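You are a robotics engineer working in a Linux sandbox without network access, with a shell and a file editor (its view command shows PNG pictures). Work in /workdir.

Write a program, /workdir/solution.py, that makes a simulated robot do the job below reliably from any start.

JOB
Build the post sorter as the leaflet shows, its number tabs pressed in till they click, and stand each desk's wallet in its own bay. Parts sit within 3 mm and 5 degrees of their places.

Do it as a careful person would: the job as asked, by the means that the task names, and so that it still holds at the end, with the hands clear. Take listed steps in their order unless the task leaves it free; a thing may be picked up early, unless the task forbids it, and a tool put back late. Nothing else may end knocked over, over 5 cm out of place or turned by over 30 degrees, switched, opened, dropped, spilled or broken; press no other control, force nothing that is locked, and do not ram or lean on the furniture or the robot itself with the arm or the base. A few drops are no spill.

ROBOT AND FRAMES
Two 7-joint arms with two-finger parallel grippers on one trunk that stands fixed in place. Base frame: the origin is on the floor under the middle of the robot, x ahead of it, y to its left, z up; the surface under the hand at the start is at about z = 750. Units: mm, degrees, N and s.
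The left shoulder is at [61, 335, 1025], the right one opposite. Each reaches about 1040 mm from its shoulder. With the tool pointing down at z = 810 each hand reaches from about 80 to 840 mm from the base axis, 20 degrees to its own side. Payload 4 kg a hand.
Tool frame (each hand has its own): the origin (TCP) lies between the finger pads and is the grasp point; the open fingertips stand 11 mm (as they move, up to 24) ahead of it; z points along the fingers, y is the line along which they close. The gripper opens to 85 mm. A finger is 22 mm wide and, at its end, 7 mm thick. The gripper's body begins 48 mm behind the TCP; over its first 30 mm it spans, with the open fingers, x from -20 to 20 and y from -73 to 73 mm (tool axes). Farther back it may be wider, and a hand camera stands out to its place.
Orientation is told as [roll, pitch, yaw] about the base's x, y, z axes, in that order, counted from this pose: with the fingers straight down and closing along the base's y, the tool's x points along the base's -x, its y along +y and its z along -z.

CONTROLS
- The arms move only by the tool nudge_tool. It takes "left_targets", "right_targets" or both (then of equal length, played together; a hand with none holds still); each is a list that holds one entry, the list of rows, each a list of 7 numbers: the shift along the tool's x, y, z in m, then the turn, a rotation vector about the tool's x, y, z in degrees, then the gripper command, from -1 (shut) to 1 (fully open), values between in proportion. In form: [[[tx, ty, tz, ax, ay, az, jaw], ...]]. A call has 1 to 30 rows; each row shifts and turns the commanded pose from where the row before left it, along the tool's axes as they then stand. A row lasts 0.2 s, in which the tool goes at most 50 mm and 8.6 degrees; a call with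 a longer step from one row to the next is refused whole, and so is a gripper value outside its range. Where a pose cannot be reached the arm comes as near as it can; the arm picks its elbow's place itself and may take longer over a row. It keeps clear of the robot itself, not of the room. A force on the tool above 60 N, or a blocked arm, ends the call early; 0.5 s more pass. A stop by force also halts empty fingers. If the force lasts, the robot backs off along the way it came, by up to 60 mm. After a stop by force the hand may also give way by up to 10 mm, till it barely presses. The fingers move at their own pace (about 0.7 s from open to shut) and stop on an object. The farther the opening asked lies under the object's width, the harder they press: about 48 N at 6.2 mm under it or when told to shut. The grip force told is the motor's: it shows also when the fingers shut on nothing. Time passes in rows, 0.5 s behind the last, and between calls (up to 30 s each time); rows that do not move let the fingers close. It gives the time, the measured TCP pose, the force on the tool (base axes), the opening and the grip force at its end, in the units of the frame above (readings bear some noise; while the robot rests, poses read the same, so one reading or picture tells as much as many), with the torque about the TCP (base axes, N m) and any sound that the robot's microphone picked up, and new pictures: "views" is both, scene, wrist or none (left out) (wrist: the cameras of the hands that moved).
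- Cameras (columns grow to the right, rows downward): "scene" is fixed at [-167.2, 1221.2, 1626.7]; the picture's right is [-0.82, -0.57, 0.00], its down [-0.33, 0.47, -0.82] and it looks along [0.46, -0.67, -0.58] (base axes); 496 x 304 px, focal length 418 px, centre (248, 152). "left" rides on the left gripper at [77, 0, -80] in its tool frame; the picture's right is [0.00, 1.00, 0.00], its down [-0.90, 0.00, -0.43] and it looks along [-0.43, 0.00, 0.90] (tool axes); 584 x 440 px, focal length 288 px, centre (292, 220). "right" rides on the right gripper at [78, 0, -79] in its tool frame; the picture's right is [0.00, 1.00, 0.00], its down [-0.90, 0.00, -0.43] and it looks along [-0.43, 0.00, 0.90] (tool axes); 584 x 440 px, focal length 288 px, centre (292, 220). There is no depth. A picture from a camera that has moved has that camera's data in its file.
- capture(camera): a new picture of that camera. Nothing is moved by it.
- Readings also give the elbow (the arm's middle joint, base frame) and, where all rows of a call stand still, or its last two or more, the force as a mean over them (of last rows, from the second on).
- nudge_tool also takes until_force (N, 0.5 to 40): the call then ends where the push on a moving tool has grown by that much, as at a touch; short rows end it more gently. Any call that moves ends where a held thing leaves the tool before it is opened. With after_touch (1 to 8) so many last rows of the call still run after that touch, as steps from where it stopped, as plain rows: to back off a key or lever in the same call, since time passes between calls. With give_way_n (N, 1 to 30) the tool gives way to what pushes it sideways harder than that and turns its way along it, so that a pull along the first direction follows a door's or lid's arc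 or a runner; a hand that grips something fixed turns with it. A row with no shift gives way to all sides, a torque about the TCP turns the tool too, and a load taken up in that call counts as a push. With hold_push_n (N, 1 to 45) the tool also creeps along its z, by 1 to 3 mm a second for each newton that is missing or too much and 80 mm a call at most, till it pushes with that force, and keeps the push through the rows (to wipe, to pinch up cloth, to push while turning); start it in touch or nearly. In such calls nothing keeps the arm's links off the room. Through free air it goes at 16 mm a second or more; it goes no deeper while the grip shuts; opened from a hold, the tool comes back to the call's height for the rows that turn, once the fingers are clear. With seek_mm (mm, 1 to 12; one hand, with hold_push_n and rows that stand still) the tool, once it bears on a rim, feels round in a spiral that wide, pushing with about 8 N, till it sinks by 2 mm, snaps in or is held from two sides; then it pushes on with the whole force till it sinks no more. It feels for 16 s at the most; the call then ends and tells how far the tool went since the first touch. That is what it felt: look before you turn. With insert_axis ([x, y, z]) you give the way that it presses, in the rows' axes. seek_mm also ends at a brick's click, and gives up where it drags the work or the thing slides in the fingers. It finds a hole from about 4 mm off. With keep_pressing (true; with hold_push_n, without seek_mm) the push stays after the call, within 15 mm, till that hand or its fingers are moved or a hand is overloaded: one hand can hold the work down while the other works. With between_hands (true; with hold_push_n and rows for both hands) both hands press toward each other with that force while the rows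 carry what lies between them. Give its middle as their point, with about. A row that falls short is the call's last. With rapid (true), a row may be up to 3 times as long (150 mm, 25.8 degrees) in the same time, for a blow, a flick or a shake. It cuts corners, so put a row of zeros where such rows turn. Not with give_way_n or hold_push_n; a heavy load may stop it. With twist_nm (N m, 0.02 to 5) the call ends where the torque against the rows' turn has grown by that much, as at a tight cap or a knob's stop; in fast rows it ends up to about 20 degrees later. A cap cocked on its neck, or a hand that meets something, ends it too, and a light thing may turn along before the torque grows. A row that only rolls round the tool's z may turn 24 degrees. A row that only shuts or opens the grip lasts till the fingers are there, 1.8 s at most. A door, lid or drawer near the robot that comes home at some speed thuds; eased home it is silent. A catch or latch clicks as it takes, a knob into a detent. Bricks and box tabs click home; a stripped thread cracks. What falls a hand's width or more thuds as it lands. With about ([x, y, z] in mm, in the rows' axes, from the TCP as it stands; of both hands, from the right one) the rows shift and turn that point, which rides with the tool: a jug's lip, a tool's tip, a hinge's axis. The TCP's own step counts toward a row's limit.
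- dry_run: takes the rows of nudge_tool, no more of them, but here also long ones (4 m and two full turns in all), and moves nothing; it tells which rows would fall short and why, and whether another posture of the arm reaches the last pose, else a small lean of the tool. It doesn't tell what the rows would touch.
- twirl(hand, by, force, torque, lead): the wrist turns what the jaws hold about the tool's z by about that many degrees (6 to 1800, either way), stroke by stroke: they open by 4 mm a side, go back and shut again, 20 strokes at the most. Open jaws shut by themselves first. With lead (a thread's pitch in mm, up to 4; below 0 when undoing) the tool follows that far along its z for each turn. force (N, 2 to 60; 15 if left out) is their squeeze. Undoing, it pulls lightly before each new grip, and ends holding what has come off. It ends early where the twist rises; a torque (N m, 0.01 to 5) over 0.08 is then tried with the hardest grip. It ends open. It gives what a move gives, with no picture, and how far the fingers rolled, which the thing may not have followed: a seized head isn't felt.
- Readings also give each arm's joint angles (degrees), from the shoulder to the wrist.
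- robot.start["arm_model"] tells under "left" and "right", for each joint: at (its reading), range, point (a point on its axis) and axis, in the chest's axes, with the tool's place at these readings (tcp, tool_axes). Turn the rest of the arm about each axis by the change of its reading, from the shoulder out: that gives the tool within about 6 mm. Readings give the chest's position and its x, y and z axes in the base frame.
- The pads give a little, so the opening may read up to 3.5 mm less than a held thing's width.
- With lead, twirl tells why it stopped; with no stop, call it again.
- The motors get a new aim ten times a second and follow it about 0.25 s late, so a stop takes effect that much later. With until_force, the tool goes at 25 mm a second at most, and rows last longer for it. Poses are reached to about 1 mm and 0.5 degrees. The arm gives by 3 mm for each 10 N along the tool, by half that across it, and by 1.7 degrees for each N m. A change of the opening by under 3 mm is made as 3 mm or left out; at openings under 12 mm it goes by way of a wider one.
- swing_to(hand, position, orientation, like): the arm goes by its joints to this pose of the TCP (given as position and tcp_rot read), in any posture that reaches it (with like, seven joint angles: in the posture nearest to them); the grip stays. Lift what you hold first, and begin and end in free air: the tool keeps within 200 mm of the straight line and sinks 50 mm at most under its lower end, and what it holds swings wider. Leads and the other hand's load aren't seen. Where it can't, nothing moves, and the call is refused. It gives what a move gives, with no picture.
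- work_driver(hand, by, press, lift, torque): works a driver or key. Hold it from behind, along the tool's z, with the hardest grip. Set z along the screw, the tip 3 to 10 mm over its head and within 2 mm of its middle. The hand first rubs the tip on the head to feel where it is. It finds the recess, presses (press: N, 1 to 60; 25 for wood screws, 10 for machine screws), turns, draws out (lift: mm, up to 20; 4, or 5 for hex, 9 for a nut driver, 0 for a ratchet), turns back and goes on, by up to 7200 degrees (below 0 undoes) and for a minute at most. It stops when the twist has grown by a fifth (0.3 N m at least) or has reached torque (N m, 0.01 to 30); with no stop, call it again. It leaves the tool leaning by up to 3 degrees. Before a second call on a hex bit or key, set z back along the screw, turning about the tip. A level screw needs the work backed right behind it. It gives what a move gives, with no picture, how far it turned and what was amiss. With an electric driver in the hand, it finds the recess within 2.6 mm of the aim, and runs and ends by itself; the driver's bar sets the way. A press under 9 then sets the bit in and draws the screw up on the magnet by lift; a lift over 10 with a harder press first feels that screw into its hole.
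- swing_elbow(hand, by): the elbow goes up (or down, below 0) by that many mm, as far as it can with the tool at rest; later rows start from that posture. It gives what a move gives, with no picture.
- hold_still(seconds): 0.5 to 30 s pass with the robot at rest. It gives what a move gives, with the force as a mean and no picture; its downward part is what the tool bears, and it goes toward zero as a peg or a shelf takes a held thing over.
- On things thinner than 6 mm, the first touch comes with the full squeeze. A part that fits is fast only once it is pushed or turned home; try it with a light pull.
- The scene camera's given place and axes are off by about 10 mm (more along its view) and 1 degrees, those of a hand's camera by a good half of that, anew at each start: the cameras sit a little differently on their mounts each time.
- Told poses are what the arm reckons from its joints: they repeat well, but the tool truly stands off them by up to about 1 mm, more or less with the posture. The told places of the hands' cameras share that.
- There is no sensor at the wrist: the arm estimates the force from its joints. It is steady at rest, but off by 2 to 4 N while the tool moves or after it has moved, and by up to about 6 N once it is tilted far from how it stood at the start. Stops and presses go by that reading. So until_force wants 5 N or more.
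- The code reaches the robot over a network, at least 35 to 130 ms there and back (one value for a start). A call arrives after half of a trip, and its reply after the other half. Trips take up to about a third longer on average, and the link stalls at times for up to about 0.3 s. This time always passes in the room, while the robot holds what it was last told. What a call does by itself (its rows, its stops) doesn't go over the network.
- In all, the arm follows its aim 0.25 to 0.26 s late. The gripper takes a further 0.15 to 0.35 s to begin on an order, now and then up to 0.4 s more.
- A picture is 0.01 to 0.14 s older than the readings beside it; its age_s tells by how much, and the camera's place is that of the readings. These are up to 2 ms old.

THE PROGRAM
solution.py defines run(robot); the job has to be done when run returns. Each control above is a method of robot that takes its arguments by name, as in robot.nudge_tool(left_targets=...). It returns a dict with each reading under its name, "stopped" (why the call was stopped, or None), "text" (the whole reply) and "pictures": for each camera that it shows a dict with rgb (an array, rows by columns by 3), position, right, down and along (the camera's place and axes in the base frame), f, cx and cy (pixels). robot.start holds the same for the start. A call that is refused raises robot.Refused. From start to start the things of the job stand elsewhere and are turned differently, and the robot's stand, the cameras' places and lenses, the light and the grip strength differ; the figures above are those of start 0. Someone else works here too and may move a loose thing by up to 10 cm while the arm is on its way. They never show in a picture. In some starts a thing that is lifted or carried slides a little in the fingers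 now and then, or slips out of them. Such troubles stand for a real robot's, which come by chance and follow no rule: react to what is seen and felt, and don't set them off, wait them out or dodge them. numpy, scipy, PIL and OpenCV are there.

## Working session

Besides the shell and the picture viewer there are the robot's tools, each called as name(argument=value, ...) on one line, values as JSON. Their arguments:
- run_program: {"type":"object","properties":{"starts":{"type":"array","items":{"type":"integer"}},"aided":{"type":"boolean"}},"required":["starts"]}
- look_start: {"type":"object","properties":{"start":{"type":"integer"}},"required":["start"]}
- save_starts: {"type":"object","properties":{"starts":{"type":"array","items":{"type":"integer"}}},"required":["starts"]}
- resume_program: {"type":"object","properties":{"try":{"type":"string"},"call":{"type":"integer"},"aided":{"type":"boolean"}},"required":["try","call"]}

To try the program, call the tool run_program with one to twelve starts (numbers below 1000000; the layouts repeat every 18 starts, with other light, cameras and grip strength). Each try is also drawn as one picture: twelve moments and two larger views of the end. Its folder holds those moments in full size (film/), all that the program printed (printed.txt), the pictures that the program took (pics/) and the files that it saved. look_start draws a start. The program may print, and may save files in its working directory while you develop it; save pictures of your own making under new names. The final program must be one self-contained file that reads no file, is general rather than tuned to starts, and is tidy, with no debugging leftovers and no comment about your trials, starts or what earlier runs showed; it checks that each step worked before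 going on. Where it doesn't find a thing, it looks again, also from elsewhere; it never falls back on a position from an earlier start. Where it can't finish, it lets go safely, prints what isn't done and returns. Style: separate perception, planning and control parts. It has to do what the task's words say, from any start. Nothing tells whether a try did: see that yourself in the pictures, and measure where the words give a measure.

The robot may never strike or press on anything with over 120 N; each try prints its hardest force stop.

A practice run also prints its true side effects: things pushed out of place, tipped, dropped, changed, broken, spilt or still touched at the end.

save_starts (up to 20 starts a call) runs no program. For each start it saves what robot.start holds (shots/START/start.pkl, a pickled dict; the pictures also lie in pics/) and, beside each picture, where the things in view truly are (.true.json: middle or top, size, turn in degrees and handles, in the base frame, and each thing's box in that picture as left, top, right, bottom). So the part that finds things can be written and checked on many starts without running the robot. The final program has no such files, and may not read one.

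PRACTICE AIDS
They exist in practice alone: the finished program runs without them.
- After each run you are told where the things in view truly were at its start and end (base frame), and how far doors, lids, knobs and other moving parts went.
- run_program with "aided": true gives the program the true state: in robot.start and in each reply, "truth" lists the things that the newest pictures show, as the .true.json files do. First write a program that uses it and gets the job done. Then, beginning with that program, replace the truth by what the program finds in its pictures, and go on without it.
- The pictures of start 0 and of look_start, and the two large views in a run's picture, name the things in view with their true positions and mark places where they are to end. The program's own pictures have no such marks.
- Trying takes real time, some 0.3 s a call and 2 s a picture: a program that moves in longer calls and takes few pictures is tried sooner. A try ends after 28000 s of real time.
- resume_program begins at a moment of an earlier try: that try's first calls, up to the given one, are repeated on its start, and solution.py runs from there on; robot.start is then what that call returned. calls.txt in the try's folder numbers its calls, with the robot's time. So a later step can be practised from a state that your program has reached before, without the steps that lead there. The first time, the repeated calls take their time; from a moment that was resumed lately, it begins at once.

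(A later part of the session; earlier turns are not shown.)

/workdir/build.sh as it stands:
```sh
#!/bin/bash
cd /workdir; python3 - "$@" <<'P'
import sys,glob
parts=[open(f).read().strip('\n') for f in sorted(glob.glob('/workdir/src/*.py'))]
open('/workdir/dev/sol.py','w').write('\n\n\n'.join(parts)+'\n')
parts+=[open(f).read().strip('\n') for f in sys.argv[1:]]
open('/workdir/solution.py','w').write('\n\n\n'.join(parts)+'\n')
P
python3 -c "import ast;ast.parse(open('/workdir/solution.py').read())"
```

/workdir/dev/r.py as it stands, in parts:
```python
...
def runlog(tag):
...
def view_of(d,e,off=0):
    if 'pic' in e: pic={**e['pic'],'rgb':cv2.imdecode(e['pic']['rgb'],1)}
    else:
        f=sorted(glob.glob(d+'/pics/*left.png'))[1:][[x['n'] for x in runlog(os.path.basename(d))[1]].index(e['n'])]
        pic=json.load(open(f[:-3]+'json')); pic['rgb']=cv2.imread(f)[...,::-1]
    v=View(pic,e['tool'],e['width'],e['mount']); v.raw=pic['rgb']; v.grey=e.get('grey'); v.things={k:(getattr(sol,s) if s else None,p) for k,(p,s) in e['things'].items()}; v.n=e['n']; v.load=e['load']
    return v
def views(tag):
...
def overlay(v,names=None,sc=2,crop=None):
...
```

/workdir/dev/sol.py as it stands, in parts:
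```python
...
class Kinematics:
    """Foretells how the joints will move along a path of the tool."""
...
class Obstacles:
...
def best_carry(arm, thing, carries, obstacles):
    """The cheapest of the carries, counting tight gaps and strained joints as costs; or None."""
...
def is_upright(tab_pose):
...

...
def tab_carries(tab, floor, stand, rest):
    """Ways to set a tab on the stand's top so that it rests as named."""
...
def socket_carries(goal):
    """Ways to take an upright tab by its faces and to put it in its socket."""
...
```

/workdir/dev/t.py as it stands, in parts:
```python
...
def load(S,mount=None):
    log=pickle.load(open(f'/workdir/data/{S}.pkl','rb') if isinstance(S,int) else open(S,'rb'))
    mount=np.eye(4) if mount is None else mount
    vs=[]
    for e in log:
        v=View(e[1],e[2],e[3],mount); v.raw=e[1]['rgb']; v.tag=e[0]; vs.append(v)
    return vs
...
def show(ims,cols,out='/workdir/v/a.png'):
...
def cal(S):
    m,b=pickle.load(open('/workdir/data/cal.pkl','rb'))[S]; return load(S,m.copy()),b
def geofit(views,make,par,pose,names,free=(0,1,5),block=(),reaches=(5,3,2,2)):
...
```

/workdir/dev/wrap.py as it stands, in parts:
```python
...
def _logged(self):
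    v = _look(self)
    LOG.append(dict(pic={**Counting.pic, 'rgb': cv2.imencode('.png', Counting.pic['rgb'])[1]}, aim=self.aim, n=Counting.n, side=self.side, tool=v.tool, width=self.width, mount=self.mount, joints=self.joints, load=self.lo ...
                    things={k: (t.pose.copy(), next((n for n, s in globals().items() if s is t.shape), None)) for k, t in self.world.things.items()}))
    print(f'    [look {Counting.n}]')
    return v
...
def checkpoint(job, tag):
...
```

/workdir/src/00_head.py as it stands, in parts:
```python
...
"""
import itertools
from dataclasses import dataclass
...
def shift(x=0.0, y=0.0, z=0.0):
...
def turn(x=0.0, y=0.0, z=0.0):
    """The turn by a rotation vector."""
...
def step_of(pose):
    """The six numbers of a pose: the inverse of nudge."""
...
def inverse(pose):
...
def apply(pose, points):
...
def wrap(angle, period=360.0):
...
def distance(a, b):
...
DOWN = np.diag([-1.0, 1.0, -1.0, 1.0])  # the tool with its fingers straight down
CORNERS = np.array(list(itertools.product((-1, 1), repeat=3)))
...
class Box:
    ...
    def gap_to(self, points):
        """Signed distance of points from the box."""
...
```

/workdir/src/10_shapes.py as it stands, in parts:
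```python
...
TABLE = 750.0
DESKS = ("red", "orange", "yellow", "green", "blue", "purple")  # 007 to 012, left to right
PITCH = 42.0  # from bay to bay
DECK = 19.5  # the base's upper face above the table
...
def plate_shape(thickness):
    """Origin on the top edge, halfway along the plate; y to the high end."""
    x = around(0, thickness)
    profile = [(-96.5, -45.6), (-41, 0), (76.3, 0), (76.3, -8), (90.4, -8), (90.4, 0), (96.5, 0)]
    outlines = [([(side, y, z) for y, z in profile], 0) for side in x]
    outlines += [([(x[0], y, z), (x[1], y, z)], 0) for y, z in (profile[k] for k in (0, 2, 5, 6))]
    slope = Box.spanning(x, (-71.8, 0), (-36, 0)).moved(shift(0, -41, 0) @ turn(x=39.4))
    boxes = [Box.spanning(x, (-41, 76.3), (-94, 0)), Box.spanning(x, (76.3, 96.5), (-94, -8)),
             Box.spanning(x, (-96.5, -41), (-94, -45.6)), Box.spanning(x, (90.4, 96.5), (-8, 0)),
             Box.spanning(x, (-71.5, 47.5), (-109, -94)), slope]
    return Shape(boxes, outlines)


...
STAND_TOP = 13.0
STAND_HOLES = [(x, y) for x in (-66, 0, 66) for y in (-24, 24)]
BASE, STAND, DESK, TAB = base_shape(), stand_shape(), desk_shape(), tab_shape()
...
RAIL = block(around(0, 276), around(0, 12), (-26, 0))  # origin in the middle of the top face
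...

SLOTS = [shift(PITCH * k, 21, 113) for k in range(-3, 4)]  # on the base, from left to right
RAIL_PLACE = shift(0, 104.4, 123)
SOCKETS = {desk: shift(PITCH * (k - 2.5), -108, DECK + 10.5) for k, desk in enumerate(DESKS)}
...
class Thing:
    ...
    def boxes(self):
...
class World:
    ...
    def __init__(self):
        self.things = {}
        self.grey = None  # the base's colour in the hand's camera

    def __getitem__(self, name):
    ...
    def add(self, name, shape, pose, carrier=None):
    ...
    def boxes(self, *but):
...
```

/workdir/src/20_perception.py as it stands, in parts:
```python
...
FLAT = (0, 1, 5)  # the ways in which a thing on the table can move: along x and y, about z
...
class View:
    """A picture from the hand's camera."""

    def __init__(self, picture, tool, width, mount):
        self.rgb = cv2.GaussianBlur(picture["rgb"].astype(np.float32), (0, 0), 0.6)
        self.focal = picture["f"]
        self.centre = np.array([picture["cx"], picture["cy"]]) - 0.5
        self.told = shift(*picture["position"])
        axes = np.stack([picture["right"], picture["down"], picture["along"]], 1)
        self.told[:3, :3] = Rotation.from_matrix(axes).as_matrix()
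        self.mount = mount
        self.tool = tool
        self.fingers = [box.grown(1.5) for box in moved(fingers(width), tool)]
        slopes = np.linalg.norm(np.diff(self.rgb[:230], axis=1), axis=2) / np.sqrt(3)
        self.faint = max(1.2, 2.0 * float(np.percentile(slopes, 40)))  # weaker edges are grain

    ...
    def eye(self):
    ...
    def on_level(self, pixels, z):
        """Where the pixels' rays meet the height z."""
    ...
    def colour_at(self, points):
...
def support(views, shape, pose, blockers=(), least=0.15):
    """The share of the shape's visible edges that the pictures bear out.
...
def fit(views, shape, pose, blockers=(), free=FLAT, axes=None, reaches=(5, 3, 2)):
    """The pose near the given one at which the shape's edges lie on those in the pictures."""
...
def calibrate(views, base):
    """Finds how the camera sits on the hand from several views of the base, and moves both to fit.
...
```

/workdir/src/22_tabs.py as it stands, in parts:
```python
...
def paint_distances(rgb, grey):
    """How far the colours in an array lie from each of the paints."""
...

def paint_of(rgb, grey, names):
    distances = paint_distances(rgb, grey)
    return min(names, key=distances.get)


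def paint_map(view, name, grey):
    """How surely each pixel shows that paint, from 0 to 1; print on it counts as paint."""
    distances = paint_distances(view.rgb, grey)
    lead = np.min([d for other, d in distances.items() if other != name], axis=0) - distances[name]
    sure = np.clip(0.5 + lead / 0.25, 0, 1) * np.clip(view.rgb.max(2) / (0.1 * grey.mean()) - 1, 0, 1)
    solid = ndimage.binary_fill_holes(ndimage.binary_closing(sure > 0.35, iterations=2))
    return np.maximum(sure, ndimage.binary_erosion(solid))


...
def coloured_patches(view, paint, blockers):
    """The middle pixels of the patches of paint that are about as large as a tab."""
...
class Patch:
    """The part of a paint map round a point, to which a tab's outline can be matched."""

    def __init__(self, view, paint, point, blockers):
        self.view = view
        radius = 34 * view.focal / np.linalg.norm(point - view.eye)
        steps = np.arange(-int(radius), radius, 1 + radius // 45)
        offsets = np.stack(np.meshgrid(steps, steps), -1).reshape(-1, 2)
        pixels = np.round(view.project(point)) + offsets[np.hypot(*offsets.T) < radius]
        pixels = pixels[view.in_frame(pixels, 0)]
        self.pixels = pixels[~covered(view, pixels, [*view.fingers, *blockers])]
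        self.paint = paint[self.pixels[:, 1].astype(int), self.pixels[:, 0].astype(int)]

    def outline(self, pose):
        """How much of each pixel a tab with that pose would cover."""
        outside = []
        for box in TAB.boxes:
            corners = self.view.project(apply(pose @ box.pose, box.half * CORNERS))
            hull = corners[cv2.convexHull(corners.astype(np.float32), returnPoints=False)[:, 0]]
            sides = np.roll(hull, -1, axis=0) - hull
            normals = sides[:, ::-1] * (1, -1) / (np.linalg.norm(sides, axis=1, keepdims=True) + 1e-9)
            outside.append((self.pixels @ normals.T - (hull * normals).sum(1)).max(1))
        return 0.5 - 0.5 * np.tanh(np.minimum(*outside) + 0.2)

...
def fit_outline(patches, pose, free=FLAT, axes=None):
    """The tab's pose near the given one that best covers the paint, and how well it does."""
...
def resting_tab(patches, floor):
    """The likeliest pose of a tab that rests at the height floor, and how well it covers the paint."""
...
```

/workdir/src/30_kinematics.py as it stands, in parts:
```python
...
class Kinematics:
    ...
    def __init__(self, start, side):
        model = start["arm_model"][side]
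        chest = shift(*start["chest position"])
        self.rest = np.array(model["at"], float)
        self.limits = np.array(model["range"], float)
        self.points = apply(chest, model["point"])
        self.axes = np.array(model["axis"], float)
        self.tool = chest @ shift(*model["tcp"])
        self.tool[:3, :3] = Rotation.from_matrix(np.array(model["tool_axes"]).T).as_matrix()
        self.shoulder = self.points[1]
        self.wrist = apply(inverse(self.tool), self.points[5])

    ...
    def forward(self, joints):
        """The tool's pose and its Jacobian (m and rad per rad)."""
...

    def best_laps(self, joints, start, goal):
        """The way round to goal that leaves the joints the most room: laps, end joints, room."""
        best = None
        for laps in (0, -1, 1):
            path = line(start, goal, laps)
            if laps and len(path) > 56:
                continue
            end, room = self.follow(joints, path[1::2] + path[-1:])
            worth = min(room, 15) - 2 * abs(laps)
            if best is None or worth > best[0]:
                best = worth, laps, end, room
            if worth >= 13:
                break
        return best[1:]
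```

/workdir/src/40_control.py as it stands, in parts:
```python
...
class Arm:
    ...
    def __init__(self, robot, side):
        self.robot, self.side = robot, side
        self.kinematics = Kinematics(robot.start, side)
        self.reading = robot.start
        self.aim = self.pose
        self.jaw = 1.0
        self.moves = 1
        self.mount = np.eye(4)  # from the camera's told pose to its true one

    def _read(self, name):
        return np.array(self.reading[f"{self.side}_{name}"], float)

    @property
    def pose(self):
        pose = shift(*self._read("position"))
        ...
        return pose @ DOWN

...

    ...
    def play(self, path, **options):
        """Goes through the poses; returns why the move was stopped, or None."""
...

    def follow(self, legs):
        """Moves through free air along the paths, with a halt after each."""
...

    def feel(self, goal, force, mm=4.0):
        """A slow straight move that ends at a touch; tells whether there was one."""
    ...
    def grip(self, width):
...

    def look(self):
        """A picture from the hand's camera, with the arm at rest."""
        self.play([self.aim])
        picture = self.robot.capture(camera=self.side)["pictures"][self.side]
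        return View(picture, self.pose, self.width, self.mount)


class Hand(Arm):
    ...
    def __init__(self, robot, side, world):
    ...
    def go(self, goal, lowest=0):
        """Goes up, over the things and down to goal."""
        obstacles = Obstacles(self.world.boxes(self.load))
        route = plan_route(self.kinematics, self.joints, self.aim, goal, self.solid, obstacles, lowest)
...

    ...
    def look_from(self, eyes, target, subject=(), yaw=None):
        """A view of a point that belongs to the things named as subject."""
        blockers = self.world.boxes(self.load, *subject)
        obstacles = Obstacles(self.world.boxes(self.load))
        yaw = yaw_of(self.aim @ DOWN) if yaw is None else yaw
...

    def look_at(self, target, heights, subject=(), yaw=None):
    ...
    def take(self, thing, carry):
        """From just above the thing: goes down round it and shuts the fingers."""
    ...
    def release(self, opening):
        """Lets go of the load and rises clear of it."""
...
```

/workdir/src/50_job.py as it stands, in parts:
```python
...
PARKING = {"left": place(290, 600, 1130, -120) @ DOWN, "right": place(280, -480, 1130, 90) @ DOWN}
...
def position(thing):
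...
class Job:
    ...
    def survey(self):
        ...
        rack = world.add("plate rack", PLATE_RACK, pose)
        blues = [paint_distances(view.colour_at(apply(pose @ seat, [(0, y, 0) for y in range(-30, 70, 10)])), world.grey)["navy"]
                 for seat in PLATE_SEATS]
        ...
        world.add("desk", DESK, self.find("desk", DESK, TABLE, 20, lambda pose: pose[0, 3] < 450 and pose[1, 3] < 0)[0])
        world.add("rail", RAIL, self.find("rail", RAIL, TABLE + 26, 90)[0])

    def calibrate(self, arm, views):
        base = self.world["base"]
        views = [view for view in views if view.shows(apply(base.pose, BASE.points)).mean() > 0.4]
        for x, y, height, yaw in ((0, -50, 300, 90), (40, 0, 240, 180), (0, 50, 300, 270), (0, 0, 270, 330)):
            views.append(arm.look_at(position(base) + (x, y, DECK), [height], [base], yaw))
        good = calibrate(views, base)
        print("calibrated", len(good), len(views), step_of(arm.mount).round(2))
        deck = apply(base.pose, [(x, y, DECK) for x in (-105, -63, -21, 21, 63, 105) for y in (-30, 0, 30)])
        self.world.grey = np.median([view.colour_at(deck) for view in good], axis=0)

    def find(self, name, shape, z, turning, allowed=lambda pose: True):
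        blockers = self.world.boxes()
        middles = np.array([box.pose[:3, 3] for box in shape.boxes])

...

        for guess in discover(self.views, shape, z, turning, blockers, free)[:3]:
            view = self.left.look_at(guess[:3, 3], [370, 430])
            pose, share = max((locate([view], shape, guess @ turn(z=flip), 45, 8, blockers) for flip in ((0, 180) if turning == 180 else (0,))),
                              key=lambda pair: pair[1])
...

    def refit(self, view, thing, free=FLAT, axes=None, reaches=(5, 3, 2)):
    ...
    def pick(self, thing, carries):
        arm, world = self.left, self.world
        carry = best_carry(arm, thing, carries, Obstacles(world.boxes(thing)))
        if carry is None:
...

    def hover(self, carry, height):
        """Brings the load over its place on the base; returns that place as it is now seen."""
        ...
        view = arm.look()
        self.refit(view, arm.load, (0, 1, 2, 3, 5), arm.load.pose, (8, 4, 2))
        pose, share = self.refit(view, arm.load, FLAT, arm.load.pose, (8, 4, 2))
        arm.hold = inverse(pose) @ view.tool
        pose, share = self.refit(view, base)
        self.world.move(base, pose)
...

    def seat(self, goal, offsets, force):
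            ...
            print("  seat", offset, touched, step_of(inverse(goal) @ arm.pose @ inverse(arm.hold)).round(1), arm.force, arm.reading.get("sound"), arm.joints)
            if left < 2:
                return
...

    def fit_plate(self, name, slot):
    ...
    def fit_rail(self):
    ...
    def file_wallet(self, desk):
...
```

```bash
cd /workdir && python3 - <<'E'
p='src/10_shapes.py'; s=open(p).read()
a=s.index("    profile = [(-96.5"); b=s.index("    slope = Box")
s=s[:a]+'''    runs = [((-96.5, -45.6), (-41, 0), (76.5, 0)), ((77, -8), (90, -8)), ((90.4, 0), (96.3, 0))]
    outlines = [([(side, y, z) for y, z in run], 0) for side in x for run in runs]
    outlines += [([(x[0], y, z), (x[1], y, z)], 0) for y, z in (*runs[0], *runs[2])]
'''+s[b:]
s=s.replace("SLOTS = [shift(PITCH * k, 21, 113)","SLOTS = [shift(PITCH * k, 21, 114.7)").replace("RAIL_PLACE = shift(0, 104.4, 123)","RAIL_PLACE = shift(0, 104.4, 124.7)")
s=s.replace('''        self.things = {}
        self.grey = None  # the base's colour in the hand's camera
''','''        self.things = {}
''')
open(p,'w').write(s)

p='src/20_perception.py'; s=open(p).read()
s=s.replace("def __init__(self, picture, tool, width, mount):","def __init__(self, picture, tool, width, mount, grey):")
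s=s.replace("        self.mount = mount\n","        self.mount, self.grey = mount, grey\n")
s=s.replace('''    @property
    def camera(self):''','''    def between_fingers(self):
        """The same view for what is held, which the fingers do not hide."""
        view = copy.copy(self)
        view.fingers = []
        return view

    @property
    def camera(self):''')
open(p,'w').write(s)
p='src/00_head.py'; s=open(p).read()
s=s.replace("import itertools","import copy\nimport itertools"); open(p,'w').write(s)

p='src/22_tabs.py'; s=open(p).read()
s=s.replace("def paint_map(view, name, grey):","def paint_map(view, name):").replace("paint_distances(view.rgb, grey)","paint_distances(view.rgb, view.grey)").replace("0.1 * grey.mean()","0.1 * view.grey.mean()")
a=s.index("def paint_of"); b=s.index("def paint_map"); s=s[:a]+s[b:]
s=s.replace('''    def __init__(self, view, paint, point, blockers):
        self.view = view
''','''    def __init__(self, view, paint, point, blockers, sunk=False):
        self.view = view
        self.boxes = TAB.boxes[:1] if sunk else TAB.boxes  # in a hole only the head shows
''').replace("        for box in TAB.boxes:","        for box in self.boxes:").replace("np.minimum(*outside)","np.min(outside, axis=0)")
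s+='''

def floor_under(point, world):
    """The height of what a tab would rest on there."""
    tops = [TABLE + top for name, top in (("stand", STAND_TOP), ("base", DECK))
            if world[name].boxes[0].gap_to([*point[:2], TABLE + 5]) < 0]
    return max([TABLE, *tops])


def hiders(world):
    """The boxes of the things that may hide a tab or bear its colours."""
    return [box for thing in world.things.values() if thing.shape not in (TAB, STAND, BASE)
            for box in thing.boxes]


def spot_tab(view, desk, world):
    """The best match for a desk's tab in a view: how well it covers the paint, and its pose."""
    paint, blockers, matches = paint_map(view, desk), hiders(world), [(0.0, None)]
    for pixel in coloured_patches(view, paint, blockers)[:3]:
        point = view.on_level(pixel, TABLE + 15)
        for floor in {floor_under(point + 15 * corner, world) for corner in CORNERS}:
            pose, overlap = resting_tab([Patch(view, paint, point, blockers)], floor)
            matches.append((overlap - 0.2 * (floor != floor_under(pose[:3, 3], world)), pose))
        for hole in (world["stand"].pose @ shift(x, y, STAND_TOP + 10.5) for x, y in STAND_HOLES):
            if np.linalg.norm(view.on_level(pixel, hole[2, 3])[:2] - hole[:2, 3]) < 10:
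                pose, overlap = fit_outline([Patch(view, paint, point, blockers, sunk=True)], hole)
                matches.append((overlap + (0.03 if distance(pose, hole) < 2.5 else -0.2), pose))
    return max(matches, key=lambda match: match[0])
'''
open(p,'w').write(s)

p='src/30_kinematics.py'; s=open(p).read()
s=s.replace('''        self.points = apply''','''        self.limits[:4] = (-125, 125), (-40, 110), (-120, 120), (15, self.limits[3, 1])  # elbow up and bent
        self.points = apply''',1)
a=s.index("    def follow("); b=s.index("    def best_laps")
s=s[:a]+'''    def spare(self, joints):
        """How far each joint is from its limits, in degrees; the last needs only half the room."""
        return np.minimum(joints - self.limits[:, 0], self.limits[:, 1] - joints) * (1, 1, 1, 1, 1, 1, 2)

    def follow(self, joints, path):
        """The joints at the path's end, and the least room to a limit that they approach on the way."""
        joints, room, at_first = np.array(joints, float), np.inf, self.spare(joints)
        for goal in path:
            for _ in range(8):
                pose, jacobian = self.forward(joints)
                spin = cv2.Rodrigues(goal[:3, :3] @ pose[:3, :3].T)[0].ravel()
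                miss = np.r_[(goal[:3, 3] - pose[:3, 3]) / 1000, spin]
                if np.abs(miss).max() < 0.002:
                    break
                damped = jacobian @ jacobian.T + 1e-4 * np.eye(6)
                joints += np.degrees(jacobian.T @ np.linalg.solve(damped, miss))
            else:
                return joints, -np.inf
            spare = self.spare(joints)
            room = np.min(spare, initial=room, where=spare < at_first - 1)
        return joints, room

'''+s[b:]
open(p,'w').write(s)

p='src/40_control.py'; s=open(p).read()
s=s.replace("        self.mount = np.eye(4)  # from the camera's told pose to its true one\n","        self.mount = np.eye(4)  # from the camera's told pose to its true one\n        self.grey = np.ones(3)  # the base's colour in the camera\n")
s=s.replace("self.width, self.mount)","self.width, self.mount, self.grey)")
s=s.replace('''    def look(self):
        """A picture''','''    def raise_elbow(self):
        """Undoes the elbow's drift to the side, when the wrist is near the middle of its turn."""
        if abs(self.joints[2]) > 30 and abs(self.joints[6]) < 80 and self.joints[1] > 10:
            before = self.joints
            self.reading = self.robot.swing_elbow(hand=self.side, by=250)
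            print("elbow", before, self.joints, step_of(inverse(self.aim) @ self.pose), self.reading["text"][-200:])

    def look(self):
        """A picture''')
s=s.replace('''        """Goes up, over the things and down to goal."""
''','''        """Goes up, over the things and down to goal."""
''')
s=s.replace('''        blockers = self.world.boxes(self.load, *subject)
''','''        self.raise_elbow()
        blockers = self.world.boxes(self.load, *subject)
''')
open(p,'w').write(s)

p='src/50_job.py'; s=open(p).read()
s=s.replace("world.grey)","view.grey)").replace("self.world.grey = np","arm.grey[:] = np")
s=s.replace('''        world.add("rail", RAIL, self.find("rail", RAIL, TABLE + 26, 90)[0])
''','''        world.add("rail", RAIL, self.find("rail", RAIL, TABLE + 26, 90)[0])
        self.use(self.right)
        self.calibrate(self.right, [])
        for desk in DESKS:
            overlap, pose = max((spot_tab(view, desk, world) for view in self.views[2:]), key=lambda match: match[0])
            print(desk, overlap, pose is not None and step_of(pose))
            world.add(f"{desk} tab", TAB, pose)

    def use(self, arm):
        """Parks the other arm."""
        other = self.right if arm is self.left else self.left
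        if distance(other.aim, PARKING[other.side]) > 10:
            other.go(PARKING[other.side], 1050)
        return arm
''')
s=s.replace('''            view = self.left.look_at(guess[:3, 3], [370, 430])
''','''            view = self.left.look_at(guess[:3, 3], [370, 430], yaw=180)
            self.views.append(view)
''')
s=s.replace('''step_of(arm.mount).round(2))''','''step_of(arm.mount).round(2), step_of(base.pose))''')
s=s.replace('''        arm, world = self.left, self.world
        carry =''','''        arm, world = self.use(self.left), self.world
        arm.raise_elbow()
        carry =''')
s=s.replace('''        self.refit(view, arm.load, (0, 1, 2, 3, 5), arm.load.pose, (8, 4, 2))
        pose, share = self.refit(view, arm.load, FLAT, arm.load.pose, (8, 4, 2))
        arm.hold = inverse(pose) @ view.tool
''','''        if arm.load.shape is TAB:
            patch = Patch(view, paint_map(view, arm.load.name.split()[0]), position(arm.load), [])
            pose, share = fit_outline([patch], arm.load.pose, (0, 1, 2), arm.load.pose)
            print("  in hand", step_of(inverse(arm.load.pose) @ pose), share)
        else:
            free = (1, 5) if arm.load.shape is RAIL else (0, 1, 2, 5)
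            pose, share = self.refit(view.between_fingers(), arm.load, free, arm.load.pose, (14, 6, 3, 2))
            arm.hold = inverse(pose) @ view.tool
''')
s=s.replace("if left < 2:","if left < 4:")
s+='''
    def see_tab(self, desk, arm):
        tab = self.world[f"{desk} tab"]
        view = arm.look_at(position(tab), [220, 300], [tab, self.world["stand"]])
        overlap, pose = spot_tab(view, desk, self.world)
        print("  see", desk, round(overlap, 2), step_of(inverse(tab.pose) @ pose))
        tab.pose = pose
        return view

    def pick_tab(self, arm, desk, carry, view):
        tab = self.world[f"{desk} tab"]
        arm.grip(carry.opening)
        arm.go(shift(z=45) @ tab.pose @ carry.grip)
        patches = [Patch(one, paint_map(one, desk), position(tab), hiders(self.world)) for one in (view, arm.look())]
        for patch in patches:
            pose, overlap = fit_outline([patch], tab.pose)
            print("  single", step_of(inverse(tab.pose) @ pose), round(overlap, 2))
        pose, overlap = fit_outline(patches, tab.pose)
        print("  hover", step_of(inverse(tab.pose) @ pose), round(overlap, 2))
        tab.pose = pose
        arm.take(tab, carry)
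        print("  took", tab.name, arm.width, step_of(inverse(carry.grip) @ arm.hold).round(1), arm.joints)

    def fit_tab(self, desk):
        world = self.world
        tab, stand, base = world[f"{desk} tab"], world["stand"], world["base"]
        view = self.see_tab(desk, self.use(self.left))
        while not is_upright(tab.pose):
            obstacles = Obstacles(world.boxes(tab))
            floor = floor_under(position(tab), world)
            for rest, arm in itertools.product(("upright", "lying"), (self.left, self.right)):
                carry = best_carry(arm, tab, tab_carries(tab, floor, stand, rest), obstacles)
                if carry:
                    break
            print(rest, arm.side, carry.width, carry.opening, carry.cost, step_of(tab.pose @ carry.grip @ DOWN), step_of(carry.goal @ carry.grip @ DOWN))
            self.pick_tab(self.use(arm), desk, carry, view)
            arm.go(shift(z=12) @ carry.goal @ arm.hold)
            arm.look()
            touched = arm.feel(shift(z=-6) @ carry.goal @ arm.hold, 6, mm=2)
            print("  set down", touched, step_of(inverse(carry.goal) @ arm.pose @ inverse(arm.hold)), arm.force)
            arm.release(carry.opening)
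            view = self.see_tab(desk, self.use(self.left))
        arm = self.left
        carry = best_carry(arm, tab, socket_carries(base.pose @ SOCKETS[desk]), Obstacles(world.boxes(tab)))
        self.pick_tab(arm, desk, carry, view)
        goal = self.hover(carry, 25)
        self.seat(goal, [(0, 0), (1.5, 0), (-1.5, 0), (0, 1.5), (0, -1.5)], 15)
        arm.play([arm.aim] * 10, hold_push_n=45)
        print("  press", step_of(inverse(goal) @ arm.pose @ inverse(arm.hold)), arm.force, arm.reading["text"][-300:])
        arm.release(carry.opening)
        tab.pose, tab.carrier = goal, base
        arm.look()
'''
open(p,'w').write(s)
p='dev/wrap.py'; s=open(p).read()
s=s.replace("grey=getattr(v, 'grey', None)","grey=self.grey"); open(p,'w').write(s)
p='dev/r.py'; s=open(p).read()
s=s.replace("e['mount']); v.raw=pic['rgb']; v.grey=e.get('grey');","e['mount'],e.get('grey')); v.raw=pic['rgb'];"); open(p,'w').write(s)
p='dev/t.py'; s=open(p).read()
s=s.replace("View(e[1],e[2],e[3],mount)","View(e[1],e[2],e[3],mount,grey)").replace("    vs=[]\n","    vs=[]; grey=np.ones(3)\n").replace("[S]; return load(S,m.copy()),b","[S]; vs=load(S,m.copy()); vs[0].grey[:]=vs[1].colour_at(apply(b,[[x,y,DECK] for x in (-105,-63,-21,21,63,105) for y in (-30,0,30)])); return vs,b"); open(p,'w').write(s)
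E
cat > dev/m1.py <<'E'
def main(robot):
    job = Job(robot); job.survey(); checkpoint(job, 'survey')
    if robot.start['left_position'][0] == 476.1:
        for d in ('green', 'blue'): job.fit_tab(d)
        return
    for name, slot in [('end wall 1', 0), ('end wall 2', 6)] + [(f'divider {k}', k) for k in range(1, 6)]:
        job.fit_plate(name, slot)
    checkpoint(job, 'plates')
    job.fit_rail(); checkpoint(job, 'rail')
    for d in DESKS[:3]: job.file_wallet(d)
E
./build.sh dev/wrap.py dev/m1.py; cd dev; cat > t18.py <<'E'
from r import *
V=views('014')
for n in (64,84,105,128):
    v=V[n].between_fingers(); sh,pose=v.things[v.load]
    for free in ((0,1,2,5),(0,1,2,3,5)):
        p=fit([v],sh,pose,(),free,pose,(14,6,3,2)); print(n,step_of(inverse(pose)@p).round(2),support([v],sh,p))
E
python3 t18.py
```

```text
64 [ 0.53 -0.18 -0.    0.    0.   -0.09] 0.8961381472546901
64 [ 0.52 -0.12 -0.09 -0.26 -0.   -0.11] 0.9041275205427909
84 [ 0.3   0.14 -0.16  0.    0.   -0.07] 0.9360850136951938
84 [ 0.3   0.24 -0.32 -0.43 -0.   -0.07] 0.9360850136951938
105 [ 0.16  0.34 -0.16  0.   -0.   -0.02] 0.8770802848349892
105 [ 0.16  0.26 -0.04  0.34 -0.   -0.03] 0.8770802848349892
128 [ 0.37  0.3  -4.52 -0.    0.   -0.07] 0.9161369720433861
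128 [ 0.37  0.27 -4.57  0.19 -0.   -0.07] 0.9161369720433861
```

```bash
cd /workdir
./build.sh dev/wrap.py dev/m1.py && cat dev/m1.py
```

```text
def main(robot):
    job = Job(robot); job.survey(); checkpoint(job, 'survey')
    if robot.start['left_position'][0] == 476.1:
        for d in ('green', 'blue'): job.fit_tab(d)
        return
    for name, slot in [('end wall 1', 0), ('end wall 2', 6)] + [(f'divider {k}', k) for k in range(1, 6)]:
        job.fit_plate(name, slot)
    checkpoint(job, 'plates')
    job.fit_rail(); checkpoint(job, 'rail')
    for d in DESKS[:3]: job.file_wallet(d)
```

run_program(starts=[0,1,4])

```text
start 0: the program ran to its end; ended at 166 s after 84 calls; force stops 0; side effects: none; picture: runs/015_start0/film.png
truly, at the start (base frame, mm): sorter base middle [463.0, 272.0, 766.0], turned -96.0 degrees; bay divider middle [543.0, 659.0, 809.0], turned -109.0 degrees; end wall middle [532.0, 628.0, 809.0], turned -109.0 degrees; bay divider middle [521.0, 597.0, 809.0], turned -109.0 degrees; bay divider middle [510.0, 566.0, 809.0], turned -109.0 degrees; end wall middle [500.0, 534.0, 809.0], turned -109.0 degrees; bay divider middle [489.0, 503.0, 809.0], turned -109.0 degrees; bay divider middle [478.0, 472.0, 809.0], turned -109.0 degrees; comb rail middle [305.0, 543.0, 763.0], turned -91.0 degrees; red post wallet middle [518.0, -39.0, 811.0], turned -93.0 degrees; orange post wallet middle [514.0, -115.0, 811.0], turned -93.0 degrees; yellow post wallet middle [525.0, 75.0, 811.0], turned -93.0 degrees; green post wallet middle [516.0, -77.0, 811.0], turned -93.0 degrees; blue post wallet middle [522.0, 37.0, 811.0], turned -93.0 degrees; purple post wallet middle [520.0, -1.0, 811.0], turned -93.0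 degrees; red number tab middle [435.0, -204.0, 757.0], turned -156.0 degrees
truly, at the end (base frame, mm): sorter base middle [463.0, 272.0, 766.0], turned -96.0 degrees; bay divider middle [543.0, 659.0, 809.0], turned -109.0 degrees; end wall middle [532.0, 628.0, 809.0], turned -109.0 degrees; bay divider middle [521.0, 597.0, 809.0], turned -109.0 degrees; bay divider middle [510.0, 566.0, 809.0], turned -109.0 degrees; end wall middle [500.0, 534.0, 809.0], turned -109.0 degrees; bay divider middle [489.0, 503.0, 809.0], turned -109.0 degrees; bay divider middle [478.0, 472.0, 809.0], turned -109.0 degrees; comb rail middle [305.0, 543.0, 763.0], turned -91.0 degrees; red post wallet middle [518.0, -39.0, 811.0], turned -93.0 degrees; orange post wallet middle [514.0, -115.0, 811.0], turned -93.0 degrees; yellow post wallet middle [525.0, 75.0, 811.0], turned -93.0 degrees; green post wallet middle [516.0, -77.0, 811.0], turned -93.0 degrees; blue post wallet middle [522.0, 37.0, 811.0], turned -93.0 degrees; purple post wallet middle [520.0, -1.0, 811.0], turned -93.0 degrees; red number tab middle [435.0, -204.0, 757.0], turned -156.0 degrees
 -4.1] 1.0
    [look 51]
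rail [304.4 543.  776.   -0.   -0.  -91. ] [304.2 543.4 776.   -0.   -0.  -90.9] 0.87
    [look 55]
    [look 58]
    [look 61]
elbow [ 43.9  60.1 -41.8  29.7  30.2  85.6  26.7] [ 47.2  57.8 -23.7  30.   13.8  84.   31.3] [-0.05 -0.14  0.62 -0.07 -0.02 -0.07] 
right_elbow: [304.9, -73.9, 1251.0]
right hand out of reach, approached as far as the arm can: row 1
chest position: [0.1, 0.1, 1024.8]
chest axes: [[1.0, 0.0, 0.0], [0.0, 1.0, 0.0], [0.0, 0.0, 1.0]]
    [look 65]
calibrated 4 4 [ 3.36  9.68  1.71  0.3  -0.19  0.37] [462.46 271.52 750.    -0.    -0.   -95.82]
red 0.9119754079348339 [ 431.78 -200.28  757.     24.69 -113.74 -113.74]
orange 0.8930071543803383 [ 386.79 -115.23  757.     69.03   69.68   69.68]
yellow 0.9016896157698809 [ 364.76 -197.6   757.     87.13  -26.53  -26.53]
green 0.9151760923706604 [281.01 103.17 757.    81.11  46.27  46.27]
blue 0.8547029735514151 [324.85 101.71 757.    89.97  -2.9   -2.9 ]
purple 0.8695010503960692 [ 508.07 -206.16  757.     46.87  -96.22  -96.22]
== checkpoint survey call 65 t=None
elbow [12.5 10.4 75.7 86.7 -9.9 90.6  3.1] [-5.6  6.1 50.3 86.5 -4.5 89.5 -4.4] [-0.35  0.09 -0.2   0.19  0.1  -0.21] 0.0
right_joint angles: [-5.4, -8.1, 24.4, 97.9, 3.3, 89.3, -60.3]
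right_elbow: [3.1, -330.9, 1442.0]
chest position: [0.1, 0.1, 1024.8]
chest axes: [[1.0, 0.0, 0.0], [0.0, 1.0, 0.0], [0.0, 0.0, 1.0]]
    [look 71]
  see green 0.93 [-0.31  0.    0.21  0.   -0.23 -0.  ]
upright right 34 46 1.5785293486374803 [287.87  98.72 778.05   9.41  34.14 -29.84] [318.19 -40.64 791.46 -30.67 -48.97 -58.92]
    [look 79]
  single [-0.  0. -0.  0. -0. -0.] 0.93
  single [-0.01  0.    0.68  0.    0.46  0.  ] 0.95
  hover [ 0.    0.    0.26 -0.    0.28  0.  ] 0.93
Traceback (most recent call last):
  File "solution.py", line 1458, in run
    try: main(Counting(robot))
         ~~~~^^^^^^^^^^^^^^^^^
  File "solution.py", line 1466, in main
    for d in ('green', 'blue'): job.fit_tab(d)
                                ~~~~~~~~~~~^^^
  File "solution.py", line 1395, in fit_tab
    self.pick_tab(self.use(arm), desk, carry, view)
    ~~~~~~~~~~~~~^^^^^^^^^^^^^^^^^^^^^^^^^^^^^^^^^^
  File "solution.py", line 1380, in pick_tab
    arm.take(tab, carry)
    ~~~~~~~~^^^^^^^^^^^^
  File "solution.py", line 1176, in take
    raise Trouble(f"the fingers did not shut on the {thing.name}")
<run_path>.Trouble: the fingers did not shut on the green tab

real 203 calls 84 {'nudge_tool': 147, 'capture': 12, 'swing_elbow': 8}

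start 1: the program ran to its end; ended at 99 s after 54 calls; force stops 0; side effects: none; picture: runs/015_start1/film.png
truly, at the start (base frame, mm): sorter base middle [590.0, 360.0, 766.0], turned -86.0 degrees; bay divider middle [590.0, 787.0, 809.0], turned -111.0 degrees; end wall middle [578.0, 756.0, 809.0], turned -111.0 degrees; bay divider middle [566.0, 726.0, 809.0], turned -111.0 degrees; bay divider middle [554.0, 695.0, 809.0], turned -111.0 degrees; end wall middle [542.0, 664.0, 809.0], turned -111.0 degrees; bay divider middle [530.0, 634.0, 809.0], turned -111.0 degrees; bay divider middle [518.0, 603.0, 809.0], turned -111.0 degrees; comb rail middle [351.0, 635.0, 763.0], turned -97.0 degrees; red post wallet middle [611.0, 56.0, 811.0], turned -88.0 degrees; orange post wallet middle [613.0, -20.0, 811.0], turned -88.0 degrees; yellow post wallet middle [608.0, 170.0, 811.0], turned -88.0 degrees; green post wallet middle [612.0, 18.0, 811.0], turned -88.0 degrees; blue post wallet middle [609.0, 132.0, 811.0], turned -88.0 degrees; purple post wallet middle [610.0, 94.0, 811.0], turned -88.0 degrees; red number tab middle [381.0, 16.0, 757.0], turned -95.0 degrees
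truly, at the end (base frame, mm): sorter base middle [590.0, 360.0, 766.0], turned -86.0 degrees; bay divider middle [590.0, 787.0, 809.0], turned -111.0 degrees; end wall middle [578.0, 756.0, 809.0], turned -111.0 degrees; bay divider middle [566.0, 726.0, 809.0], turned -111.0 degrees; bay divider middle [554.0, 695.0, 809.0], turned -111.0 degrees; end wall middle [542.0, 664.0, 809.0], turned -111.0 degrees; bay divider middle [530.0, 634.0, 809.0], turned -111.0 degrees; bay divider middle [518.0, 603.0, 809.0], turned -111.0 degrees; comb rail middle [351.0, 635.0, 763.0], turned -97.0 degrees; red post wallet middle [611.0, 56.0, 811.0], turned -88.0 degrees; orange post wallet middle [613.0, -20.0, 811.0], turned -88.0 degrees; yellow post wallet middle [608.0, 170.0, 811.0], turned -88.0 degrees; green post wallet middle [612.0, 18.0, 811.0], turned -88.0 degrees; blue post wallet middle [609.0, 132.0, 811.0], turned -88.0 degrees; purple post wallet middle [610.0, 94.0, 811.0], turned -88.0 degrees; red number tab middle [381.0, 16.0, 757.0], turned -95.0 degrees
    [look 5]
    [look 8]
    [look 11]
    [look 14]
    [look 17]
    [look 20]
    [look 23]
    [look 26]
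elbow [ 31.3  31.7  51.6  99.9 -35.1  51.8  33.5] [ 2.4 25.1  7.5 98.8 -5.5 44.4  7.5] [ 0.    0.07 -0.22  0.1  -0.   -0.09] 0
right_joint angles: [8.7, -9.4, 35.4, 97.8, 5.5, 90.1, -63.9]
right_elbow: [-3.9, -346.0, 1439.9]
chest position: [-0.0, -0.1, 1025.0]
chest axes: [[1.0, 0.0, 0.0], [0.0, 1.0, 0.0], [0.0, 0.0, 1.0]]
    [look 30]
    [look 33]
calibrated 9 9 [-5.83 -6.57  9.64  0.16 -0.25 -0.22] [589.7  360.51 750.     0.     0.   -85.76]
    [look 36]
plate rack [558.8 693.1 750.    0.    0.   68.3] [ 552.9  695.4  750.    -0.    -0.  -111.5] 0.8
[0.45 0.04 0.46 0.47 0.06 0.47 0.48]
    [look 39]
wallet rack [610.   75.7 750.    0.    0.  -88.5] [609.9  75.5 750.    0.    0.  -88.5] 0.93
[[0.48 1.19 0.79 0.01 0.94 0.24]
 [0.27 1.32 0.99 0.25 0.93 0.01]
 [0.02 1.32 1.08 0.49 0.8  0.27]
 [0.79 0.71 0.82 0.94 0.01 0.93]
 [1.32 0.02 0.51 1.2  0.72 1.33]
 [1.07 0.5  0.01 0.79 0.82 0.99]]
    [look 42]
stand [447.2  34.6 750.    0.    0.  -83.5] [446.7  34.8 750.    0.    0.  -83.6] 1.0
    [look 45]
desk [ 373.8 -208.7  750.     0.     0.     6.4] [ 374.  -208.7  750.     0.     0.     6.4] 1.0
    [look 48]
rail [364.3 -66.7 776.    0.    0.  -83.6] [363.5 -56.5 776.    0.    0.  -83.6] 0.59
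    [look 51]
rail [362.5 635.7 776.    0.    0.   82.9] [333.5 644.2 776.    0.    0.   78.8] 0.6
    [look 54]
rail [408.8 -61.9 776.    0.    0.  -83. ] [367.5 -64.6 776.    0.    0.  -83.6] 0.54
Traceback (most recent call last):
  File "solution.py", line 1458, in run
    try: main(Counting(robot))
         ~~~~^^^^^^^^^^^^^^^^^
  File "solution.py", line 1464, in main
    job = Job(robot); job.survey(); checkpoint(job, 'survey')
                      ~~~~~~~~~~^^
  File "solution.py", line 1232, in survey
    world.add("rail", RAIL, self.find("rail", RAIL, TABLE + 26, 90)[0])
                            ~~~~~~~~~^^^^^^^^^^^^^^^^^^^^^^^^^^^^^^
  File "solution.py", line 1272, in find
    raise Trouble(f"the {name} was not found")
<run_path>.Trouble: the rail was not found

real 120 calls 54 {'nudge_tool': 89, 'capture': 10, 'swing_elbow': 2}

start 4: the program ran to its end; ended at 135 s after 67 calls; force stops 0; side effects: none; picture: runs/015_start4/film.png
truly, at the start (base frame, mm): sorter base middle [629.0, 325.0, 766.0], turned 2.0 degrees; bay divider middle [603.0, 694.0, 809.0], turned -92.0 degrees; end wall middle [602.0, 661.0, 809.0], turned -92.0 degrees; bay divider middle [601.0, 629.0, 809.0], turned -92.0 degrees; bay divider middle [600.0, 596.0, 809.0], turned -92.0 degrees; end wall middle [599.0, 563.0, 809.0], turned -92.0 degrees; bay divider middle [598.0, 530.0, 809.0], turned -92.0 degrees; bay divider middle [597.0, 497.0, 809.0], turned -92.0 degrees; comb rail middle [406.0, 594.0, 763.0], turned -90.0 degrees; red post wallet middle [707.0, -44.0, 811.0], turned -92.0 degrees; orange post wallet middle [705.0, -120.0, 811.0], turned -92.0 degrees; yellow post wallet middle [712.0, 70.0, 811.0], turned -92.0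 degrees; green post wallet middle [706.0, -82.0, 811.0], turned -92.0 degrees; blue post wallet middle [710.0, 32.0, 811.0], turned -92.0 degrees; purple post wallet middle [709.0, -6.0, 811.0], turned -92.0 degrees; red number tab middle [510.0, -101.0, 757.0], turned -166.0 degrees
truly, at the end (base frame, mm): sorter base middle [629.0, 325.0, 766.0], turned 2.0 degrees; bay divider middle [603.0, 694.0, 809.0], turned -92.0 degrees; end wall middle [602.0, 661.0, 809.0], turned -92.0 degrees; bay divider middle [601.0, 629.0, 809.0], turned -92.0 degrees; bay divider middle [600.0, 596.0, 809.0], turned -92.0 degrees; end wall middle [599.0, 563.0, 809.0], turned -92.0 degrees; bay divider middle [598.0, 530.0, 809.0], turned -92.0 degrees; bay divider middle [597.0, 497.0, 809.0], turned -92.0 degrees; comb rail middle [406.0, 594.0, 763.0], turned -90.0 degrees; red post wallet middle [707.0, -44.0, 811.0], turned -92.0 degrees; orange post wallet middle [705.0, -120.0, 811.0], turned -92.0 degrees; yellow post wallet middle [712.0, 70.0, 811.0], turned -92.0 degrees; green post wallet middle [706.0, -82.0, 811.0], turned -92.0 degrees; blue post wallet middle [710.0, 32.0, 811.0], turned -92.0 degrees; purple post wallet middle [709.0, -6.0, 811.0], turned -92.0 degrees; red number tab middle [510.0, -101.0, 757.0], turned -166.0 degrees
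0.0, 1024.7]
chest axes: [[1.0, 0.0, 0.0], [0.0, 1.0, 0.0], [0.0, 0.0, 1.0]]
    [look 36]
calibrated 9 9 [ 1.32 -0.19  3.87 -0.2   0.08 -0.24] [629.16 326.29 750.     0.     0.     2.04]
    [look 39]
plate rack [598.8 595.9 750.   -0.   -0.  -91.5] [598.9 596.1 750.   -0.   -0.  -91.6] 0.77
[0.42 0.03 0.44 0.44 0.03 0.44 0.44]
    [look 42]
wallet rack [708.1 -23.3 750.    0.    0.   87.9] [708.1 -23.6 750.    0.    0.   87.9] 0.89
[[0.24 0.95 0.02 0.81 1.2  0.48]
 [0.01 0.94 0.26 1.   1.33 0.28]
 [0.27 0.81 0.49 1.09 1.33 0.03]
 [0.93 0.01 0.94 0.82 0.72 0.77]
 [1.33 0.72 1.19 0.5  0.01 1.31]
 [0.98 0.82 0.78 0.02 0.51 1.06]]
    [look 45]
stand [508.9  50.7 750.    0.    0.  -83.6] [508.9  50.8 750.    0.    0.  -83.6] 0.99
    [look 48]
desk [ 361.6 -254.6  750.     0.     0.     1.5] [ 361.2 -254.7  750.     0.     0.     1.5] 1.0
    [look 51]
rail [405.5 593.2 776.    0.    0.  -89.4] [405.5 580.  776.    0.    0.  -89.6] 0.84
    [look 55]
    [look 58]
    [look 61]
elbow [ 27.3  52.1 -39.3  59.9  28.4  43.1  31.2] [ 38.6  47.2 -11.3  60.7  -4.8  40.4  50.3] [-0.26 -0.24  0.5  -0.09 -0.16  0.13] ight_elbow: [304.1, -141.9, 1311.7]
right hand out of reach, approached as far as the arm can: row 1
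chest position: [-0.1, 0.0, 1024.7]
chest axes: [[1.0, 0.0, 0.0], [0.0, 1.0, 0.0], [0.0, 0.0, 1.0]]
    [look 65]
calibrated 4 4 [ 6.05 -2.48 -7.09  0.62 -0.31  0.35] [629.25 325.97 750.     0.     0.     1.79]
red 0.9093395252555021 [ 508.55  -95.07  757.     14.32 -120.06 -120.06]
orange 0.8768235134854844 [ 404.84  -17.33  757.     24.71 -113.73 -113.73]
yellow 0.9314794890828194 [620.02 157.97 757.    70.95 -66.61 -66.61]
green 0.8895211728517225 [436.48 126.29 757.    72.51 -63.99 -63.99]
blue 0.8787110922976361 [ 497.3  -171.57  757.     81.28  -45.83  -45.83]
purple 0.9024402858034499 [426.01 355.19 757.     4.8  125.03 125.03]
== checkpoint survey call 65 t=None
Traceback (most recent call last):
  File "solution.py", line 1458, in run
    try: main(Counting(robot))
         ~~~~^^^^^^^^^^^^^^^^^
  File "solution.py", line 1469, in main
    job.fit_plate(name, slot)
    ~~~~~~~~~~~~~^^^^^^^^^^^^
  File "solution.py", line 1328, in fit_plate
    carry = self.pick(plate, plate_carries(plate, base.pose @ SLOTS[slot]))
  File "solution.py", line 1286, in pick
    raise Trouble(f"there is no way to carry the {thing.name}")
<run_path>.Trouble: there is no way to carry the end wall 1

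real 166 calls 67 {'nudge_tool': 118, 'capture': 11, 'swing_elbow': 5}
```

```bash
cd /workdir/dev; python3 - <<'E'
from r import *
d,LOG,C=runlog('015_start0')
for n,name,k,r in C[77:]:
    print(n,name,[x for x in k if 'targ' not in x],r.get('right_position'),r.get('right_tcp_rot'),r.get('right_wrist_force'),r.get('right_width'),r.get('right_finger_force'),r.get('stopped'))
V=views('015_start0'); W=views('015_start1'); X=views('015_start4')
show([overlay(V[71],None,1.3),overlay(V[79],None,1.3),overlay(W[51],['x'],1.3),overlay(W[5],['x'],1.3)],2)
E
```

```text
78 nudge_tool [] [287.9, 98.8, 823.2] [0.2, 34.9, -30.7] [-0.5, 0.0, -0.9] 46.4 0.0 None
79 capture ['camera'] None None None None None None
80 nudge_tool [] [287.9, 98.8, 823.2] [0.2, 34.9, -30.7] [-0.4, 0.0, -0.9] 46.4 0.1 None
81 nudge_tool ['until_force'] [287.8, 99.4, 778.9] [-0.1, 35.0, -30.6] [-0.5, 1.2, 0.7] 46.4 0.0 None
82 nudge_tool [] [287.8, 99.3, 778.9] [-0.1, 35.0, -30.6] [-0.5, 1.2, 0.7] 26.4 0.0 None
83 nudge_tool [] [287.8, 99.3, 778.9] [-0.1, 35.0, -30.6] [-0.5, 1.1, 0.7] 46.4 0.0 None
84 nudge_tool [] [288.2, 98.9, 829.4] [0.0, 35.0, -30.6] [1.1, -0.5, -0.8] 46.4 0.1 None
```

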